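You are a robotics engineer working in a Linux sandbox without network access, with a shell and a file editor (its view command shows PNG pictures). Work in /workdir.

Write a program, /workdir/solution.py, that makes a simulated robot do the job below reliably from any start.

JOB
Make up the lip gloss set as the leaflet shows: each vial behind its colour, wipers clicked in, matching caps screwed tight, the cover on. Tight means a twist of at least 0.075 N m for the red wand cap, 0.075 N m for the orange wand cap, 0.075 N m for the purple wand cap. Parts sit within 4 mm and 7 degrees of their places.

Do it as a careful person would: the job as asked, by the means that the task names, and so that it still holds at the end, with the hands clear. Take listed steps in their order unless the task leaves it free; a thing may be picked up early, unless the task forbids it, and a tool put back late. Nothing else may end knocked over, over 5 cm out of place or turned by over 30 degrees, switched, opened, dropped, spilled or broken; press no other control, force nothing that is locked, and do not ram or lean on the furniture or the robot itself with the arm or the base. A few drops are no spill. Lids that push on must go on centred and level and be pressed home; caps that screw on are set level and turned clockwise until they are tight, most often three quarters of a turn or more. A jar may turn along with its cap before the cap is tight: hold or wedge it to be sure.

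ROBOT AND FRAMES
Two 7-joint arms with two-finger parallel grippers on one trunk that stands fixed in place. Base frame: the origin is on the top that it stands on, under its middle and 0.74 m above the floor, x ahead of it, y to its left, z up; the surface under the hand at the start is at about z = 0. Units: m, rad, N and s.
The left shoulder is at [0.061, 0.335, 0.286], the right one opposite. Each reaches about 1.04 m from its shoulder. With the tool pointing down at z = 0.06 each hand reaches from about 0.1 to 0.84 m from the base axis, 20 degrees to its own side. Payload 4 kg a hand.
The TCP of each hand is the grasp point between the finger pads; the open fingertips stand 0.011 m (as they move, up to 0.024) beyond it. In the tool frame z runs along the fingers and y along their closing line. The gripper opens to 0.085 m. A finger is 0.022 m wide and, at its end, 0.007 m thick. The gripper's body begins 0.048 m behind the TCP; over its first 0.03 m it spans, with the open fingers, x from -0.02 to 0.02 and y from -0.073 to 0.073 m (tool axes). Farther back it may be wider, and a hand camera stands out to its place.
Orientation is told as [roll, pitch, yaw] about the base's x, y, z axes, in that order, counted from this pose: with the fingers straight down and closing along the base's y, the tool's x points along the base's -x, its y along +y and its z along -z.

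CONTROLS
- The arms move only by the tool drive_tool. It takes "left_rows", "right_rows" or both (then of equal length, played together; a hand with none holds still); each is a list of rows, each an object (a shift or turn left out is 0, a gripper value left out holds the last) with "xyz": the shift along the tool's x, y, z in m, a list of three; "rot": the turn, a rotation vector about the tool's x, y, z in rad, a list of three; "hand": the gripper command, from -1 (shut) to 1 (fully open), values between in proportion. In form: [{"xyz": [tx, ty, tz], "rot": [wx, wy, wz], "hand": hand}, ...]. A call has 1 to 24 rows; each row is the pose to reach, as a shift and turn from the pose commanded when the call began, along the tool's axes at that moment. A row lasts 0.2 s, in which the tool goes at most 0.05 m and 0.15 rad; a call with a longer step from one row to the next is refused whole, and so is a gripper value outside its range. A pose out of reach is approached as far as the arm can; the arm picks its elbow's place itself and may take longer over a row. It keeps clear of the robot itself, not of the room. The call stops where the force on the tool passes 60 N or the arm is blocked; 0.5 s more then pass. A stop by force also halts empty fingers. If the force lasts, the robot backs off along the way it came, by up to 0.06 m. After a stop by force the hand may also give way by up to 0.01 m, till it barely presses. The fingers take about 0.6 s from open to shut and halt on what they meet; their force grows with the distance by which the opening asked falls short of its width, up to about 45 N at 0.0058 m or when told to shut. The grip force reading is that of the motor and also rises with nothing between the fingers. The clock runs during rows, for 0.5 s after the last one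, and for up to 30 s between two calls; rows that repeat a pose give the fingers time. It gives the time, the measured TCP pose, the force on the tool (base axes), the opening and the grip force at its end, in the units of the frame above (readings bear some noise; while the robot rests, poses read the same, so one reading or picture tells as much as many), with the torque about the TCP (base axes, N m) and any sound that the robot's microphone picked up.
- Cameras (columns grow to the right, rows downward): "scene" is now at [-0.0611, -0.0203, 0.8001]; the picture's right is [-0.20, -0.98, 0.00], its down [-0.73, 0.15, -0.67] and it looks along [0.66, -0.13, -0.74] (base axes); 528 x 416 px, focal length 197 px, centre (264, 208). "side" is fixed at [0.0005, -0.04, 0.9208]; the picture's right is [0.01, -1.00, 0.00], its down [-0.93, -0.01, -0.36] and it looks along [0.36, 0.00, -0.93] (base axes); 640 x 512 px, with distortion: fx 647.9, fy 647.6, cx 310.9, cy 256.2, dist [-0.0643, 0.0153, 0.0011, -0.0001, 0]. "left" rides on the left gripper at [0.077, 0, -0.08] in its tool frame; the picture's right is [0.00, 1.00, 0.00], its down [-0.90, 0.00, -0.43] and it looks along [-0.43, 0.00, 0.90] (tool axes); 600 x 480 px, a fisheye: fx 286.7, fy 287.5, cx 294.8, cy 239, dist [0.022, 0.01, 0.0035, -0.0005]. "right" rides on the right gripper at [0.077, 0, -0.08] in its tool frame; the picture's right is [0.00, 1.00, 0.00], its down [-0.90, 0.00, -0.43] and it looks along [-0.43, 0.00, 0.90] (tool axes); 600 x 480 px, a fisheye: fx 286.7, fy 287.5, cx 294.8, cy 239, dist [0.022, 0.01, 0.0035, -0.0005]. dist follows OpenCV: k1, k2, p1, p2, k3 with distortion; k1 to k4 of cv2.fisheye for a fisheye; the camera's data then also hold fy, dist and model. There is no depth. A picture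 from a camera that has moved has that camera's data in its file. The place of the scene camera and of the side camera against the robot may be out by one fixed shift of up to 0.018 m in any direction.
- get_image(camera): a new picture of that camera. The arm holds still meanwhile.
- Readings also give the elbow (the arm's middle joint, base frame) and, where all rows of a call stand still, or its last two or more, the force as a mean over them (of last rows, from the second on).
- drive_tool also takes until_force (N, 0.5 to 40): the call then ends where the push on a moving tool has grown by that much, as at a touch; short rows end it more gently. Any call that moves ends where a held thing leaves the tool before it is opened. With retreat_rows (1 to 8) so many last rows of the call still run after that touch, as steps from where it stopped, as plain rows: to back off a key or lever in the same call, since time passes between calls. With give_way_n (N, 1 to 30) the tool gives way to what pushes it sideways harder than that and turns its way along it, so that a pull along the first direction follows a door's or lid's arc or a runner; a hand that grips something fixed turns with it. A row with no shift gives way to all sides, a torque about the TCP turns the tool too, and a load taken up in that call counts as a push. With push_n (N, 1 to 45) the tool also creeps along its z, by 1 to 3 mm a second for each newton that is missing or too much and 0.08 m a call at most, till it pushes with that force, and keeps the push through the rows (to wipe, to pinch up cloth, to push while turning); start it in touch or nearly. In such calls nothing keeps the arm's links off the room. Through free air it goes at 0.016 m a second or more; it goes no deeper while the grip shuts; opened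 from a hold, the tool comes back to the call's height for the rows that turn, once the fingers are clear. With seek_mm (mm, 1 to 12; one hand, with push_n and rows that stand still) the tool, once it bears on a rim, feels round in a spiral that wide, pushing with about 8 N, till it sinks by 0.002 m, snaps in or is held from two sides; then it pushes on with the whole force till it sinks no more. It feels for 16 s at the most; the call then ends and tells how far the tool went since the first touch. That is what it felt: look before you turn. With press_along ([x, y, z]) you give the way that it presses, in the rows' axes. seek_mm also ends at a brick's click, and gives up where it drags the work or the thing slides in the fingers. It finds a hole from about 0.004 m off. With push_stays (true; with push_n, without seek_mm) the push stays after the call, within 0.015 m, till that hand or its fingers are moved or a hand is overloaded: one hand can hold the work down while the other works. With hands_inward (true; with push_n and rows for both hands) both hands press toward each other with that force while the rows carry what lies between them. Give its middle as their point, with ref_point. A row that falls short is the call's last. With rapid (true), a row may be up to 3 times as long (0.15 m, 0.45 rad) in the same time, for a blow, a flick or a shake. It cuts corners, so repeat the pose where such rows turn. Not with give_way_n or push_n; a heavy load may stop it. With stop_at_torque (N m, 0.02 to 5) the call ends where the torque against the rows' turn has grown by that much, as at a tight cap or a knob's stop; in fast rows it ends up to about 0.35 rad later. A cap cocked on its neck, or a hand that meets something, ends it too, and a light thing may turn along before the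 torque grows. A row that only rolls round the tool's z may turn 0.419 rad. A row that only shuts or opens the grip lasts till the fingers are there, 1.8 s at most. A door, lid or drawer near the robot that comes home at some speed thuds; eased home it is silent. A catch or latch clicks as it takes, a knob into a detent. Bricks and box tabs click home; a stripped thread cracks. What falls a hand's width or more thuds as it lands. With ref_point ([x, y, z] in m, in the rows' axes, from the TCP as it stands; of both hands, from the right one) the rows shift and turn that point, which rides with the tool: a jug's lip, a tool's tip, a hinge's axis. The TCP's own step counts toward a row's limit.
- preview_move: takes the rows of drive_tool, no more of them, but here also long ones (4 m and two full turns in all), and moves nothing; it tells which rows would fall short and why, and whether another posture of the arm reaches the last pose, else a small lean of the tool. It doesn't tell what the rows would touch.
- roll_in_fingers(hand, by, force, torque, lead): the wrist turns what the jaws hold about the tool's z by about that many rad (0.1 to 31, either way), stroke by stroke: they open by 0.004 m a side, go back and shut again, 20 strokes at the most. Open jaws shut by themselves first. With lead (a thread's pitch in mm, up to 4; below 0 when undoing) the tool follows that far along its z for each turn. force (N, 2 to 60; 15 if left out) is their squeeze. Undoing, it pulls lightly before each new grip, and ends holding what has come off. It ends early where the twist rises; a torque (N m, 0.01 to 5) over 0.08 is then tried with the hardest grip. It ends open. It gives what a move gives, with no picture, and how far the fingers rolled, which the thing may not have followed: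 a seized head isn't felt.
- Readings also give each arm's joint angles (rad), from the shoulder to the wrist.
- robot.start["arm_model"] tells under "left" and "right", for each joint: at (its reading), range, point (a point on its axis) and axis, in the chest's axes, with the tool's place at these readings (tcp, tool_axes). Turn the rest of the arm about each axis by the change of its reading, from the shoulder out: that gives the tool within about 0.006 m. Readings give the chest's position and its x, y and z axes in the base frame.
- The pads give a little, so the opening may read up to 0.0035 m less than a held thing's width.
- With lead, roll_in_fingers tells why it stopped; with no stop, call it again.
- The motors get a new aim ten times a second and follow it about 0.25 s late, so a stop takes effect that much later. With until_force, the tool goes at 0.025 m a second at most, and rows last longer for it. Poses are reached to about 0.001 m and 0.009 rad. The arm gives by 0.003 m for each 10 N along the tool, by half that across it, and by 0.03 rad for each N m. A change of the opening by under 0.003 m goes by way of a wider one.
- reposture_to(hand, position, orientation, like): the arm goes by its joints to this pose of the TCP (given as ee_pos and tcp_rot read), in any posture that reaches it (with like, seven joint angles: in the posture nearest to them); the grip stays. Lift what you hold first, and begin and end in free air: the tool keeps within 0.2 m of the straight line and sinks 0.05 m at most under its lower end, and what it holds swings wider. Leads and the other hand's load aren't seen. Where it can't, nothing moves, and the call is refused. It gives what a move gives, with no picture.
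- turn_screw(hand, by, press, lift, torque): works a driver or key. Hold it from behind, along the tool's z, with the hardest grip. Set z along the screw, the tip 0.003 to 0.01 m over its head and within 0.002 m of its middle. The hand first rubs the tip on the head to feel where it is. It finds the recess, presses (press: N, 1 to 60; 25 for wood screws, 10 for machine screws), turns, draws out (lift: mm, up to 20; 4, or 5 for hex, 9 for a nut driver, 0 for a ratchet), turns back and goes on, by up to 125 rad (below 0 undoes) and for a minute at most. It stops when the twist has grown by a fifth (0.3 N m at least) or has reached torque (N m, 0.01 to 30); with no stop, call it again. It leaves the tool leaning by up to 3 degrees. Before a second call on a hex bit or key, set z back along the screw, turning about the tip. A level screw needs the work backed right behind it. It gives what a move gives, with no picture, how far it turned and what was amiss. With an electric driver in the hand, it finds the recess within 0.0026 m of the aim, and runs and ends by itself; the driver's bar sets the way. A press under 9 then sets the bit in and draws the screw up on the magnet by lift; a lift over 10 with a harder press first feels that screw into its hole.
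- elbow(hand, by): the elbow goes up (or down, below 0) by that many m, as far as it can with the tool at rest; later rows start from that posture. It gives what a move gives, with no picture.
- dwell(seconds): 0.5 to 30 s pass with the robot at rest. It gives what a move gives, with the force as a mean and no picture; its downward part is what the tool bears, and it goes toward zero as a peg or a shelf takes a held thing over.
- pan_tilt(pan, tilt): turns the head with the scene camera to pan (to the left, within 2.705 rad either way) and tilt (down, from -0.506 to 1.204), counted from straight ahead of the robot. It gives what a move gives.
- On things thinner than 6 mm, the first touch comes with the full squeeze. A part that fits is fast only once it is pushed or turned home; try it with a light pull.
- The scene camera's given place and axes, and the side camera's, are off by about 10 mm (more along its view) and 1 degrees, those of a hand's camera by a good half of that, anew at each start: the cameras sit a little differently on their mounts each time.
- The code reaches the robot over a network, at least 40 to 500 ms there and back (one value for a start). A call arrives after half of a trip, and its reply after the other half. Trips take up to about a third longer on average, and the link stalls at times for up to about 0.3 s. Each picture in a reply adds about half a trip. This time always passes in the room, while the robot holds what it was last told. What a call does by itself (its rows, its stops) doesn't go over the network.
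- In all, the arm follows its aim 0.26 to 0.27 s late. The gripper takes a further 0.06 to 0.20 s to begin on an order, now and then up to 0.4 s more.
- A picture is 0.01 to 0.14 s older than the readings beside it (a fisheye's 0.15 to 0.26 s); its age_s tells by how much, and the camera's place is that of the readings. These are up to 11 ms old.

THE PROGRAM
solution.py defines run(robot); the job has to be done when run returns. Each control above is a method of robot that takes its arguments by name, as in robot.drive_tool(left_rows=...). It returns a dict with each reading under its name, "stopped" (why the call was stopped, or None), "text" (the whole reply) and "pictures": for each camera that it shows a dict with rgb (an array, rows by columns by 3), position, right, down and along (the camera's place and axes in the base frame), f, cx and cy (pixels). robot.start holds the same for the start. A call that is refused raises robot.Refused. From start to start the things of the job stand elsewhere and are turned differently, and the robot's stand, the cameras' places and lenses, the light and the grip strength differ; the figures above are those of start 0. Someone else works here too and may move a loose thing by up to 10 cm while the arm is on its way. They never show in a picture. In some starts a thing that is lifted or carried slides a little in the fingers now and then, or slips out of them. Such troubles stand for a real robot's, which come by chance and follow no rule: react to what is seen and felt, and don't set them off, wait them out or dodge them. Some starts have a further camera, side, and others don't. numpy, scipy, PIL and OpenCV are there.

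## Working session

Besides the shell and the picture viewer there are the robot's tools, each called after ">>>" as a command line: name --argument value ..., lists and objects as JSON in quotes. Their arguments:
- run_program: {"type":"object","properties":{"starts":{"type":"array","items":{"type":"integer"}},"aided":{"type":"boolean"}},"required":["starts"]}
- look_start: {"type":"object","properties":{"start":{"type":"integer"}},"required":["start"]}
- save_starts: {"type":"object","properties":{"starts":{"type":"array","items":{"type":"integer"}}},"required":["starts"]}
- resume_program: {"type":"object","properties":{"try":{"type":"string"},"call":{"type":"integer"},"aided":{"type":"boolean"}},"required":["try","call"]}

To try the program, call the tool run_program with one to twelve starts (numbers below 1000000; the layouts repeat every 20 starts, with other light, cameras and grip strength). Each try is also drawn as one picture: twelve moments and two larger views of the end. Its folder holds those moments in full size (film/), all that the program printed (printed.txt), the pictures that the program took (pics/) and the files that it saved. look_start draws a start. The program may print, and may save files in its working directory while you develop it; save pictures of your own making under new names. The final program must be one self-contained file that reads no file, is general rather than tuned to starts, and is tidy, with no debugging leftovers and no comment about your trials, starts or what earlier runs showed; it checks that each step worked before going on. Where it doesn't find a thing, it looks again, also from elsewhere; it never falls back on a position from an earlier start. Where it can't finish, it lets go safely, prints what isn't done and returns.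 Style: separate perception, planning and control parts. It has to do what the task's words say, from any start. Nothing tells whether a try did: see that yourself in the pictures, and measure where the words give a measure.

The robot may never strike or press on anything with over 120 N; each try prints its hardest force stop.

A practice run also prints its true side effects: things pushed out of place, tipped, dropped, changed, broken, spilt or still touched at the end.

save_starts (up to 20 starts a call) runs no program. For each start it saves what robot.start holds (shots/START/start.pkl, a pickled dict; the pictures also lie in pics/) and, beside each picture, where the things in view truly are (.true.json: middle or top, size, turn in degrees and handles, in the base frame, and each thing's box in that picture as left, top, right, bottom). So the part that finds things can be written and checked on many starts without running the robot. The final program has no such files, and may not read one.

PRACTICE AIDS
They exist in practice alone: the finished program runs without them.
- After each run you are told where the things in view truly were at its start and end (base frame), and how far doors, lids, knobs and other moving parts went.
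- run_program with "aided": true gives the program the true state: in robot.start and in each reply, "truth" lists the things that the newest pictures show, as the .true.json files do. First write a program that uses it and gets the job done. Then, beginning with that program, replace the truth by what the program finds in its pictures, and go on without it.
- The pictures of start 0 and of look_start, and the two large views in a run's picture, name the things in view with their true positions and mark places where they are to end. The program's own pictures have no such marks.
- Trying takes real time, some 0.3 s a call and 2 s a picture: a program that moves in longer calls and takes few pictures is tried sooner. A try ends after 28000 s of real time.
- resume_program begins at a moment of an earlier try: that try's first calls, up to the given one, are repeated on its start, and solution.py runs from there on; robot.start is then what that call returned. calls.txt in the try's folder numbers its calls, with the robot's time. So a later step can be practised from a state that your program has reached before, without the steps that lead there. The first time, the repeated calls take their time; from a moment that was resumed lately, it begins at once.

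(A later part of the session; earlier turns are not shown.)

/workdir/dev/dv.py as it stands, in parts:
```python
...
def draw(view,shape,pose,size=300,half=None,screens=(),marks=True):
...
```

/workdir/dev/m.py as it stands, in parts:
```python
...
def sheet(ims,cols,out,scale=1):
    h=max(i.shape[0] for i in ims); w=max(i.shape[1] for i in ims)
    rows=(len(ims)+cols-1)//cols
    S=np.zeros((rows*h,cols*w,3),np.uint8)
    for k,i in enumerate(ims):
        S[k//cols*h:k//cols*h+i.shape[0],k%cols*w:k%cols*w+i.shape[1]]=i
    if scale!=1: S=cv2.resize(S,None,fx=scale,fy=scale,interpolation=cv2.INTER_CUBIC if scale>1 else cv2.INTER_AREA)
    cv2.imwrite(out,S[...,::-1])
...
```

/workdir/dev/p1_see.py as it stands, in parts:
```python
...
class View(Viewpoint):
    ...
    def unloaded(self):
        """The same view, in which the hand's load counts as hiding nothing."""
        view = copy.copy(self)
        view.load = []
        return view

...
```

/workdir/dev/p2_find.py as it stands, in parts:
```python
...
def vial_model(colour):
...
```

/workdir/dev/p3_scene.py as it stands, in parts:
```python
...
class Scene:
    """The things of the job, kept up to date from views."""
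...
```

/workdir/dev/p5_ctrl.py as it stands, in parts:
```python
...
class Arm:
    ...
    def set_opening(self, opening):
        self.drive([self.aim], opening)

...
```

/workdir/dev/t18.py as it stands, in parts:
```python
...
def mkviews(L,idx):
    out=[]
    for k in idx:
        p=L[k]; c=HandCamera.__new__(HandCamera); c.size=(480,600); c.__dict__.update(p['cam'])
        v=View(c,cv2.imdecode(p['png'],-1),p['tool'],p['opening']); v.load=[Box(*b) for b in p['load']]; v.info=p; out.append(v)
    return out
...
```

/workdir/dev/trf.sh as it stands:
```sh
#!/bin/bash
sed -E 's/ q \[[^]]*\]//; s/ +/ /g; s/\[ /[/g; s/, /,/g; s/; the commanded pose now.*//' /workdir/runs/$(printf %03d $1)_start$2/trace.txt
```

View /workdir/view/a.png

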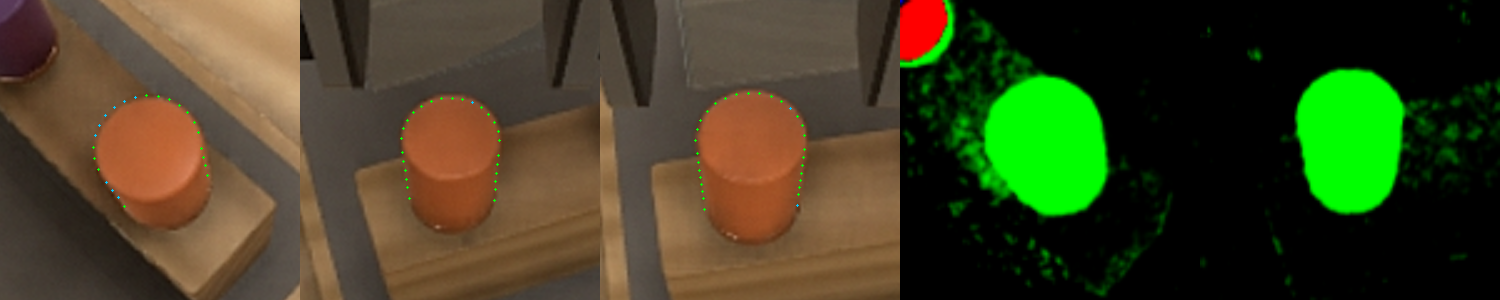

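```bash
cd /workdir/dev; ./trf.sh 19 34 | grep -E "^#(9[0-6]|100|119|12[0-2]|13[1-6]|18[3-9]|19[0-9]|20[0-3]) " | grep -v look_at.move | sed -E "s/\{'until_force': [0-9.]+\}//;  s/\{'push_n[^}]*\}//; s/the force on the tool.*//" | cut -c1-190;  ./trf.sh 19 34 | grep "LOC orange vial" | head -3; cat > v3.py <<'E'
from t18 import *
L=log(19,34); ks=[k for k,p in enumerate(L) if p['held'] and p['held'][0]=='orange vial']; print(ks); m=vial_model('orange'); ims=[]
for v in mkviews(L,[ks[0],ks[6],ks[10],ks[-1]]): ims.append(draw(v.unloaded(),m.bare,v.tool@v.info['held'][1],size=400,half=120))
sheet(ims,4,'../view/a.png')
E
python3 v3.py
```

```text
#90 t=300 fit_vial>take>set_opening L [277.9 334.6 151.9] [0.003,-0.347,-1.716] F [-0.6,0.4,-0.1] T [0.0,-0.02,-0.02] w 37.0 0.0 | 
#91 t=303 fit_vial>take>descend>glide  L [278. 335.2 118.6] [-0.005,-0.351,-1.712] F [-0.1,0.3,-1.2] T [0.01,0.01,0.0] w 37.0 0.0 | 
#92 fit_vial>take>look PIC 32
#93 t=308 fit_vial>take>descend>glide  L [278. 334.3 66. ] [-0.007,-0.351,-1.712] F [-0.7,0.3,-0.1] T [0.02,0.02,-0.03] w 37.0 0.1 | 
#94 t=309 fit_vial>take>grasp>squeeze>set_opening L [278.2 334.4 66. ] [-0.006,-0.351,-1.712] F [0.7,0.8,-0.1] T [-0.02,-0.01,0.01] w 22.3 22.7 | 
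#95 t=312 fit_vial>take>glide L [278.4 334.5 85.5] [-0.006,-0.351,-1.712] F [-0.3,0.0,-0.6] T [0.03,0.01,-0.03] w 22.3 22.6 | 
#96 t=314 fit_vial>insert>hover>move>glide L [277.9 334. 184.5] [-0.002,-0.347,-1.712] F [0.1,0.3,0.1] T [0.01,-0.01,0.0] w 22.3 22.3 | 
#119 t=390 put_back>set_down>lower>feel  L [277.6 333.6 94.3] [0.002,-0.352,-1.723] F [0.2,0.0,-0.3] T [0.0,0.01,0.01] w 22.3 22.2 | 
#120 t=391 put_back>set_down>lower>feel  L [277.8 333.8 85.5] [0.002,-0.351,-1.721] F [-0.6,-0.5,1.2] T [0.05,-0.04,0.03] w 22.3 22.0 | stopped in row 4 (left hand): 
#121 t=409 put_back>set_down>lower>grope  L [280.7 338.3 85.1] [-0.007,-0.351,-1.718] F [-2.5,0.9,7.4] T [0.08,0.07,0.0] w 22.3 21.8 | the left tool went since the first touch: [0.0028,0.004
#122 t=411 put_back>set_down>let_go>release>set_opening L [280.7 338.3 85.2] [-0.004,-0.351,-1.717] F [-0.1,0.2,-0.2] T [0.0,-0.01,0.01] w 33.9 0.0 | 
#131 fit_vial>take>look PIC 41
#132 t=438 fit_vial>take>descend>glide  L [278.9 337.9 64.9] [0.005,-0.353,-1.719] F [0.0,-0.3,0.1] T [0.02,0.02,-0.01] w 37.8 0.1 | 
#133 t=439 fit_vial>take>settle L [280.2 338.5 65.2] [0.005,-0.353,-1.719] F [0.0,0.2,0.2] T [0.0,0.02,0.01] w 37.8 0.1 | 
#134 t=441 fit_vial>take>grasp>squeeze>set_opening L [280.2 338.6 65.2] [0.007,-0.353,-1.719] F [0.1,-0.1,0.3] T [-0.01,0.01,-0.01] w 21.9 23.1 | 
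#135 t=444 fit_vial>take>glide L [280.5 339.2 85.9] [0.007,-0.351,-1.719] F [0.5,0.3,1.2] T [0.01,0.03,-0.01] w 21.9 22.0 | 
#136 t=446 fit_vial>insert>hover>move>glide L [279.7 340.1 184.2] [0.003,-0.352,-1.715] F [0.0,0.9,-0.1] T [0.01,-0.02,0.0] w 21.9 21.9 | 
#183 t=618 put_back>set_down>let_go>release>set_opening L [284. 343.7 80.9] [-0.001,-0.357,-1.716] F [0.3,0.2,0.3] T [-0.02,0.01,0.01] w 33.7 0.1 | 
#186 fit_vial>inspect>look_at>look PIC 53
#188 fit_vial>inspect>look_at>look PIC 54
#189 t=635 fit_vial>take>move>reposture L [284. 345.6 152.5] [0.002,-0.347,-1.705] F [-0.1,0.8,-0.2] T [-0.02,-0.04,-0.02] w 33.7 0.0 | 
#190 t=637 fit_vial>take>set_opening L [284.8 345.6 152.7] [0.002,-0.349,-1.705] F [0.1,-0.6,0.0] T [-0.02,0.04,-0.02] w 37.4 0.0 | 
#191 t=640 fit_vial>take>descend>glide  L [284.2 346.7 118.1] [0.0,-0.349,-1.705] F [-0.2,0.1,0.4] T [-0.01,0.01,0.0] w 37.4 0.1 | 
#192 fit_vial>take>look PIC 55
#193 t=644 fit_vial>take>descend>glide  L [284.5 346.1 65.3] [0.0,-0.349,-1.705] F [-0.1,0.4,1.2] T [-0.05,0.01,0.01] w 37.4 0.1 | 
#194 t=646 fit_vial>take>grasp>squeeze>set_opening L [284.6 346.1 65.3] [0.002,-0.349,-1.705] F [0.2,0.5,-0.9] T [0.04,0.04,-0.01] w 22.0 22.2 | 
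#195 t=648 fit_vial>take>glide L [284. 345.9 85.6] [0.002,-0.347,-1.705] F [0.4,0.4,0.4] T [-0.01,0.01,0.02] w 22.0 21.9 | 
#196 t=651 fit_vial>insert>hover>move>glide L [284.4 346.5 183. ] [-0.005,-0.351,-1.702] F [0.1,0.5,-0.8] T [0.02,0.02,-0.02] w 22.0 22.0 | 
#197 t=657 fit_vial>insert>hover>move>reposture L [251. 102.1 183. ] [0.001,-0.352,0.619] F [-0.5,-0.1,-0.3] T [0.02,0.02,-0.03] w 22.0 21.7 | 
#198 t=662 fit_vial>insert>hover>feel  L [252. 102.1 100.4] [0.0,-0.351,0.613] F [0.3,-0.5,-1.3] T [0.03,0.0,0.0] w 22.0 21.6 | 
#199 fit_vial>insert>hover>look PIC 56
#200 t=665 fit_vial>insert>lower>feel  L [250.8 101.4 90.6] [0.0,-0.351,0.613] F [0.0,-1.1,-0.3] T [-0.02,-0.04,-0.03] w 22.0 21.6 | 
#201 t=666 fit_vial>insert>lower>settle L [250.7 101.4 90.6] [0.0,-0.351,0.613] F [-0.3,-0.3,-0.9] T [-0.03,0.0,0.02] w 22.0 21.8 | 
#202 t=668 fit_vial>insert>lower>settle L [251.8 103.1 90.2] [0.0,-0.351,0.613] F [-0.7,-0.3,0.7] T [-0.01,-0.01,0.03] w 22.0 22.2 | 
#203 t=669 fit_vial>insert>lower>settle L [250.5 101.7 91.6] [0.0,-0.351,0.613] F [0.4,0.3,-0.1] T [0.0,-0.02,-0.01] w 22.0 21.9 | 
 LOC orange vial [0,1,2,3,4,5] True sup 0.86 3.2s [276.8 329.3 9.2] [-0. -0. -7.8] 
 LOC orange vial [30,31] True sup 0.95 0.2s [277.2 329.7 9. ] [0. 0. -8.2] 
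 LOC orange vial [39,40] True sup 0.96 0.2s [279. 333.4 9. ] [-0. -0. -7.9] 
[33, 34, 35, 36, 37, 38, 42, 43, 44, 45, 46, 47, 48, 49, 50, 51, 52, 56]
```

View /workdir/view/a.png

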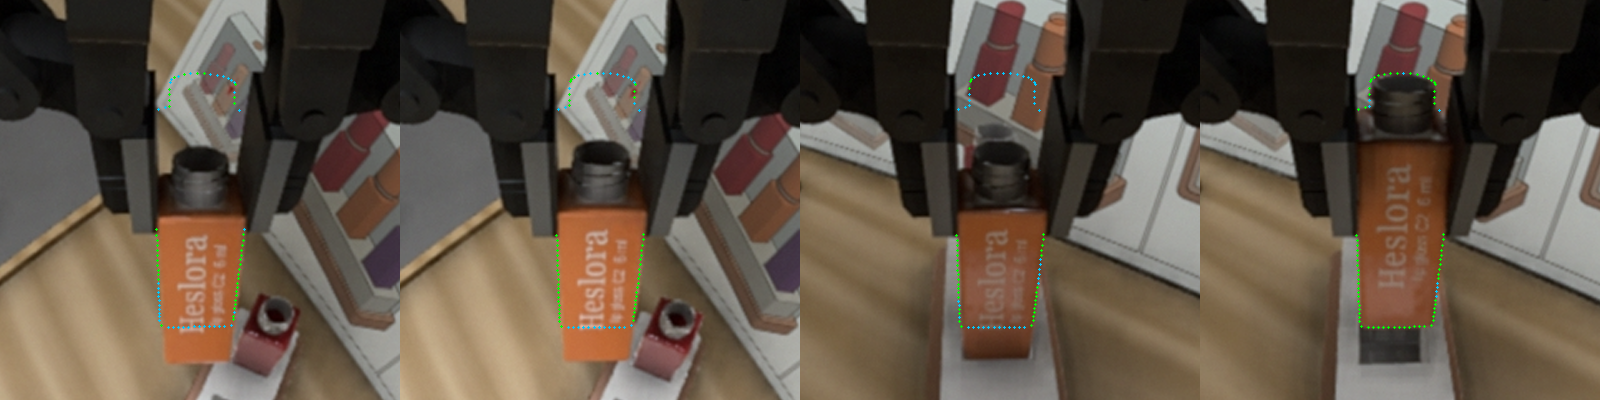

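```bash
cd /workdir/dev; cat > tq.sh <<'E'
#!/bin/bash
# tq.sh run start 'regex' before after -> condensed trace around a match
./trf.sh $1 $2 | grep -vE "look_at>|settle|>twist|move>glide|set_opening.*w [3-9].* 0\.[0-9] \|" | sed -E "s/\{'until_force': [0-9.]+\}//; s/\{'(push_n|by)[^}]*\}//; s/ \((left|right) hand\): the force on the tool.*//; s/ t=[0-9]+ [a-z_]+>/ /; s/the (left|right) tool went since the first touch/went/" | grep -m1 -B${4:-10} -A${5:-3} -E "$3" | cut -c1-${6:-210}
E
chmod +x tq.sh; ./tq.sh 19 37 "SETBACK the orange vial does" 19 12; echo; ./tq.sh 19 39 "SETBACK the cover" 22 14
```

```text
 CONF orange vial True sup 0.98/112 [270.7 327.1 9. ] [0. 0. -5.1] 
#87 take>descend>glide  L [270.9 317.4 65.9] [0.0,-0.606,1.492] F [1.3,-0.2,0.5] T [0.0,0.01,-0.01] w 37.0 0.0 | 
#89 take>grasp>squeeze>set_opening L [269.7 317.3 65. ] [0.0,-0.606,1.492] F [0.3,0.3,-0.5] T [0.0,0.02,0.0] w 21.9 22.3 | 
#90 take>glide L [268.9 317.3 85.5] [0.0,-0.606,1.492] F [0.3,0.5,-0.6] T [0.01,0.0,0.04] w 21.9 23.2 | 
#92 insert>hover>move>reposture L [284.7 143.5 182.9] [0.002,-0.608,1.756] F [-0.2,1.2,-1.1] T [0.0,-0.01,-0.04] w 21.9 22.8 | 
#93 insert>hover>feel  L [285. 142.5 99.7] [0.001,-0.607,1.765] F [-1.5,0.2,0.3] T [-0.02,0.0,0.01] w 21.9 21.5 | 
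#94 fit_vial>insert>hover>look PIC 31
 HELD orange vial sup 0.59/95 moved [0. -8.2 -0.3] [-9.5 0. -0. ] 
 CONF stand True sup 0.81/183 [282.9 152.7 0. ] [0. 0. 100.9] 
#95 insert>lower>feel  L [285.5 141.3 88.7] [0.002,-0.77,1.766] F [-0.2,1.0,0.5] T [0.03,0.03,-0.01] w 21.9 22.1 | 
#97 insert>lower>feel  L [285.1 142.3 82.9] [0.002,-0.77,1.766] F [0.1,-0.2,1.2] T [-0.02,0.0,0.0] w 21.9 21.8 | stopped in row 8
#98 insert>lower>grope  L [287. 141.7 82.5] [0.004,-0.775,1.771] F [-1.9,0.0,3.0] T [0.12,0.09,0.04] w 21.9 22.2 | went: [0.0019,-0.0006,-0.0005]
#100 insert>hover>feel  L [285.6 142.8 98.2] [-0.002,-0.77,1.765] F [-0.7,-0.2,-0.3] T [-0.01,0.02,0.01] w 21.9 22.7 | 
#101 fit_vial>insert>hover>look PIC 32
 HELD orange vial sup 0.35/92 moved [0. -0. 1.4] [-0. 0. 0.] 
 CONF stand True sup 0.66/173 [283. 152.7 0. ] [0. 0. 101.] 
#102 insert>lower>feel  L [286. 141.7 88. ] [-0.002,-0.77,1.765] F [-0.1,-0.6,-0.9] T [-0.02,0.01,-0.03] w 21.9 22.5 | 
#107 insert>lower>feel  L [283.6 140.9 84.8] [-0.002,-0.77,1.765] F [0.3,0.3,0.9] T [0.04,-0.01,0.0] w 21.9 21.9 | stopped in row 7
#108 insert>lower>grope  L [285.8 134.6 76.2] [-0.039,-0.787,1.81] F [0.2,0.4,1.0] T [-0.07,-0.03,0.07] w 21.9 22.6 | went: [0.002,-0.0062,-0.0087] / stopped in row 2 (left hand): it sank and bears again,or is 
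 SETBACK the orange vial does not go in
#110 set_down>move>reposture L [269.9 316.7 182.1] [-0.001,-0.773,1.482] F [0.6,0.2,-0.4] T [-0.04,0.02,-0.01] w 21.9 22.5 | 
#111 set_down>lower>feel  L [268.9 316. 91.8] [-0.001,-0.773,1.482] F [-0.4,-0.1,-0.1] T [-0.06,0.0,-0.02] w 21.9 22.2 | 
#112 set_down>lower>feel  L [269.7 315.6 72.1] [-0.001,-0.773,1.484] F [-0.5,0.5,-1.5] T [0.0,0.01,0.02] w 21.9 21.9 | 
#117 set_down>lower>feel  L [271. 317.5 63.6] [-0.003,-0.771,1.484] F [-0.6,-0.1,0.7] T [-0.02,-0.02,-0.02] w 21.9 21.9 | stopped in row 10
 LOC orange vial [33,34] True sup 0.87 0.2s [273.4 337. 9. ] [0. 0. -4.4] 
#125 take>move>reposture L [273. 326.9 152.6] [0.002,-0.614,1.49] F [-0.3,0.3,-0.5] T [0.01,0.01,0.01] w 32.9 0.0 | 
#127 take>descend>glide  L [271.9 327.8 117.2] [0.0,-0.608,1.494] F [-0.7,0.0,0.3] T [-0.01,-0.02,-0.02] w 36.6 0.1 | 
#128 fit_vial>take>look PIC 35
 CONF orange vial True sup 0.98/112 [273.2 336.9 9. ] [0. 0. -6.2] 
#129 take>descend>glide  L [271.9 327.9 64.8] [0.0,-0.608,1.494] F [0.6,0.9,0.1] T [-0.02,-0.02,-0.01] w 36.6 0.1 | 
#131 take>grasp>squeeze>set_opening L [272.8 327.4 65. ] [-0.002,-0.607,1.499] F [0.1,0.1,0.8] T [0.05,-0.02,-0.03] w 22.1 22.5 | 
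#132 take>glide L [273.2 328.3 85.4] [-0.002,-0.607,1.499] F [-0.3,-0.6,-0.2] T [0.0,0.04,-0.02] w 22.1 21.8 | 

#407 tighten  R [233. 39.8 111.3] [-0.012,0.0,3.096] F [-1.2,-1.5,9.4] T [-0.17,0.08,0.06] w 22.1 20.6 | 
#408 tighten  R [233. 39.8 111.3] [-0.01,0.0,3.083] F [-0.9,-2.0,6.9] T [-0.1,0.0,0.21] w 22.1 21.1 | 
 LOC stand [88,89] True sup 0.81 0.1s [270. 60.5 0. ] [0. 0. -150.9] 
 LOC purple cap [88,89] True sup 0.80 0.2s [233.3 39.7 72.5] [-0. 0. 29.4] 
 LOC cover [90,91] True sup 0.95 0.2s [327.8 -218. 9.4] [-0. 0. 78.7] 
#425 take>move>reposture R [327.7 -217.9 150.5] [0.002,-0.002,-1.766] F [0.9,-0.1,0.1] T [-0.05,0.04,0.0] w 32.2 0.0 | 
#427 take>descend>glide  R [327.5 -218.8 139.9] [0.0,-0.002,-1.766] F [0.1,-0.5,-0.7] T [0.04,0.0,0.01] w 60.1 0.2 | 
#428 fit_cover>take>look PIC 92
 CONF cover True sup 0.82/354 [327.8 -218. 9.4] [-0. 0. 78.6] 
#429 take>descend>glide  R [328. -218.6 99. ] [0.0,-0.002,-1.768] F [-0.1,-0.5,0.1] T [0.02,-0.03,-0.04] w 60.1 0.1 | 
#430 take>grasp>squeeze>set_opening R [328. -218.6 99.1] [0.0,-0.002,-1.766] F [0.3,-0.5,1.1] T [-0.03,0.02,0.03] w 42.3 25.7 | 
#431 take>glide R [328.1 -217.3 118.2] [0.002,-0.002,-1.766] F [-0.4,-0.9,-1.1] T [0.01,-0.02,-0.02] w 42.3 25.2 | 
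#433 insert>hover>move>reposture R [269.4 60.2 216.2] [-0.002,0.0,-2.63] F [0.0,-0.2,-0.5] T [0.0,0.0,-0.01] w 42.3 26.2 | 
#434 insert>hover>feel  R [270.2 60.1 208.6] [0.002,-0.002,-2.636] F [-0.4,-0.3,-0.8] T [0.01,-0.03,0.01] w 42.3 25.7 | 
#435 fit_cover>insert>hover>look PIC 93
 HELD cover sup 0.82/291 moved [0.1 -0.1 0.5] [-0. 0. -0.2] 
 CONF stand True sup 0.64/188 [269.9 60.4 0. ] [0. 0. -150.9] 
#436 insert>lower>feel  R [270.1 59.9 196.9] [0.002,-0.003,-2.636] F [-0.3,-0.2,-0.6] T [-0.01,-0.01,-0.01] w 42.3 25.5 | 
#441 insert>lower>feel  R [268.5 59.2 123.5] [0.002,-0.002,-2.636] F [0.1,-0.1,-1.6] T [-0.01,0.03,-0.03] w 42.3 25.5 | 
#443 insert>lower>feel  R [268.8 60.7 102. ] [0.003,-0.002,-2.632] F [-0.4,-1.0,0.2] T [-0.03,-0.05,0.06] w 42.3 26.0 | stopped in row 20
 LOC stand [94,95] True sup 0.79 1.2s [224.1 -186.2 0. ] [0. 0. -101.5] 
 LOC cover [94,95] True sup 0.81 0.2s [269.8 60.8 12.4] [0. 0. 29.] 
 SETBACK the cover is not in its place
 LOC cover [96,97] True sup 0.89 0.2s [269.8 60.7 12. ] [0. -0. 29.2] 
#454 take>move>reposture R [310. -420.4 170.4] [-0.004,-0.002,2.004] F [-0.2,0.0,-0.4] T [-0.01,0.0,-0.03] w 56.7 0.1 | 
#455 take>move>reposture L [269.7 60.5 150. ] [-0.005,-0.002,-2.632] F [0.5,-1.4,0.1] T [0.0,-0.02,-0.02] w 31.7 0.1 | 
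#457 take>descend>glide  L [269.6 61.3 144. ] [0.007,0.002,-2.63] F [0.4,0.4,0.4] T [0.0,0.01,0.0] w 60.2 0.0 | 
#458 fit_cover>take>look PIC 98
 CONF cover True sup 0.82/361 [269.8 60.7 12. ] [0. -0. 29.1] 
#459 take>descend>glide  L [269.5 61.6 101.6] [0.007,0.002,-2.63] F [0.3,0.5,0.4] T [-0.04,0.03,-0.01] w 60.2 0.1 | 
#461 take>grasp>squeeze>set_opening L [270.5 60.8 102.4] [0.009,0.002,-2.632] F [-0.2,-0.3,-0.2] T [-0.01,-0.09,0.0] w 42.3 25.6 | 
#462 take>glide L [270.2 59. 123. ] [0.007,0.002,-2.632] F [-0.4,0.3,-1.3] T [0.03,0.01,0.02] w 42.3 26.1 | 
#464 insert>hover>move>reposture L [223.9 -186.6 217.2] [-0.003,-0.002,1.37] F [0.3,-0.6,-1.4] T [-0.04,0.02,0.03] w 42.3 26.0 | 
#465 insert>hover>feel  L [223.7 -187.4 208.7] [0.004,0.009,1.372] F [-0.3,-0.8,-1.4] T [0.01,0.0,-0.02] w 42.3 25.4 | 
#466 fit_cover>insert>hover>look PIC 99
 HELD cover sup 0.86/300 moved [-0.2 -0.3 -0.3] [-0. 0.1 0. ] 
 CONF stand True sup 0.43/98 [224.3 -186.1 0. ] [0. 0. -101.5] 
```

```bash
cd /workdir/dev; cat > v3.py <<'E'
from t18 import *
ims=[]; sc=Scene(); TH={t.name:t for t in sc.parts}
for r,s,k in ((19,37,31),(19,37,36),(19,24,128),(19,34,68)):
    v=mkviews(log(r,s),[k])[0]; n,h=v.info['held']; ims.append(draw(v.unloaded(),TH[n].model.bare,v.tool@h,size=400,half={'cover':240,'wiper':50}.get(n,120)))
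sheet(ims,4,'../view/a.png')
E
python3 v3.py; grep -h HELD ../runs/01[89]*/trace.txt | awk '{split($0,a,"moved"); gsub(/[][]/," ",a[2]); n=split(a[2],x," "); if (x[1]^2+x[2]^2+x[3]^2>4) print}' | cut -c1-100
```

```text
  HELD orange vial sup 0.91/53 moved [-0.  -0.1 -2. ] [-0.  0. -0.] 
  HELD orange vial sup 0.65/55 moved [-1.6 -0.1 -2.5] [-0.  -0.6 -0. ] 
  HELD red vial sup 0.96/51 moved [-0.1 -0.  -2.8] [ 0.  0. -0.] 
  HELD cover sup 0.55/304 moved [ -0.1   0.5 -13. ] [ 0.1  0.1 -0.1] 
  HELD cover sup 0.74/302 moved [  3.1  -0.6 -12.4] [-0.  -0.4  0.2] 
  HELD cover sup 0.60/302 moved [  0.1   0.8 -11.6] [ 0.1 -0.1 -0.1] 
  HELD purple vial sup 0.89/56 moved [-1.5 -0.1 -2.1] [ 0. -0. -0.] 
  HELD purple vial sup 0.64/56 moved [-0.  -0.2 -3.4] [-0.  0. -0.] 
  HELD purple cap sup 0.84/49 moved [-0.  -0.1  3.1] [-0. -0.  0.] 
  HELD orange vial sup 0.64/80 moved [-0.2  0.   2. ] [0. 0. 0.] 
  HELD orange cap sup 0.69/42 moved [5.9 0.  0. ] [ -0.  -12.5   0.1] 
  HELD orange vial sup 0.59/95 moved [ 0.  -8.2 -0.3] [-9.5  0.  -0. ] 
  HELD cover sup 0.78/305 moved [ 0.4  0.3 -5.4] [ 0.  -0.1 -0.1] 
```

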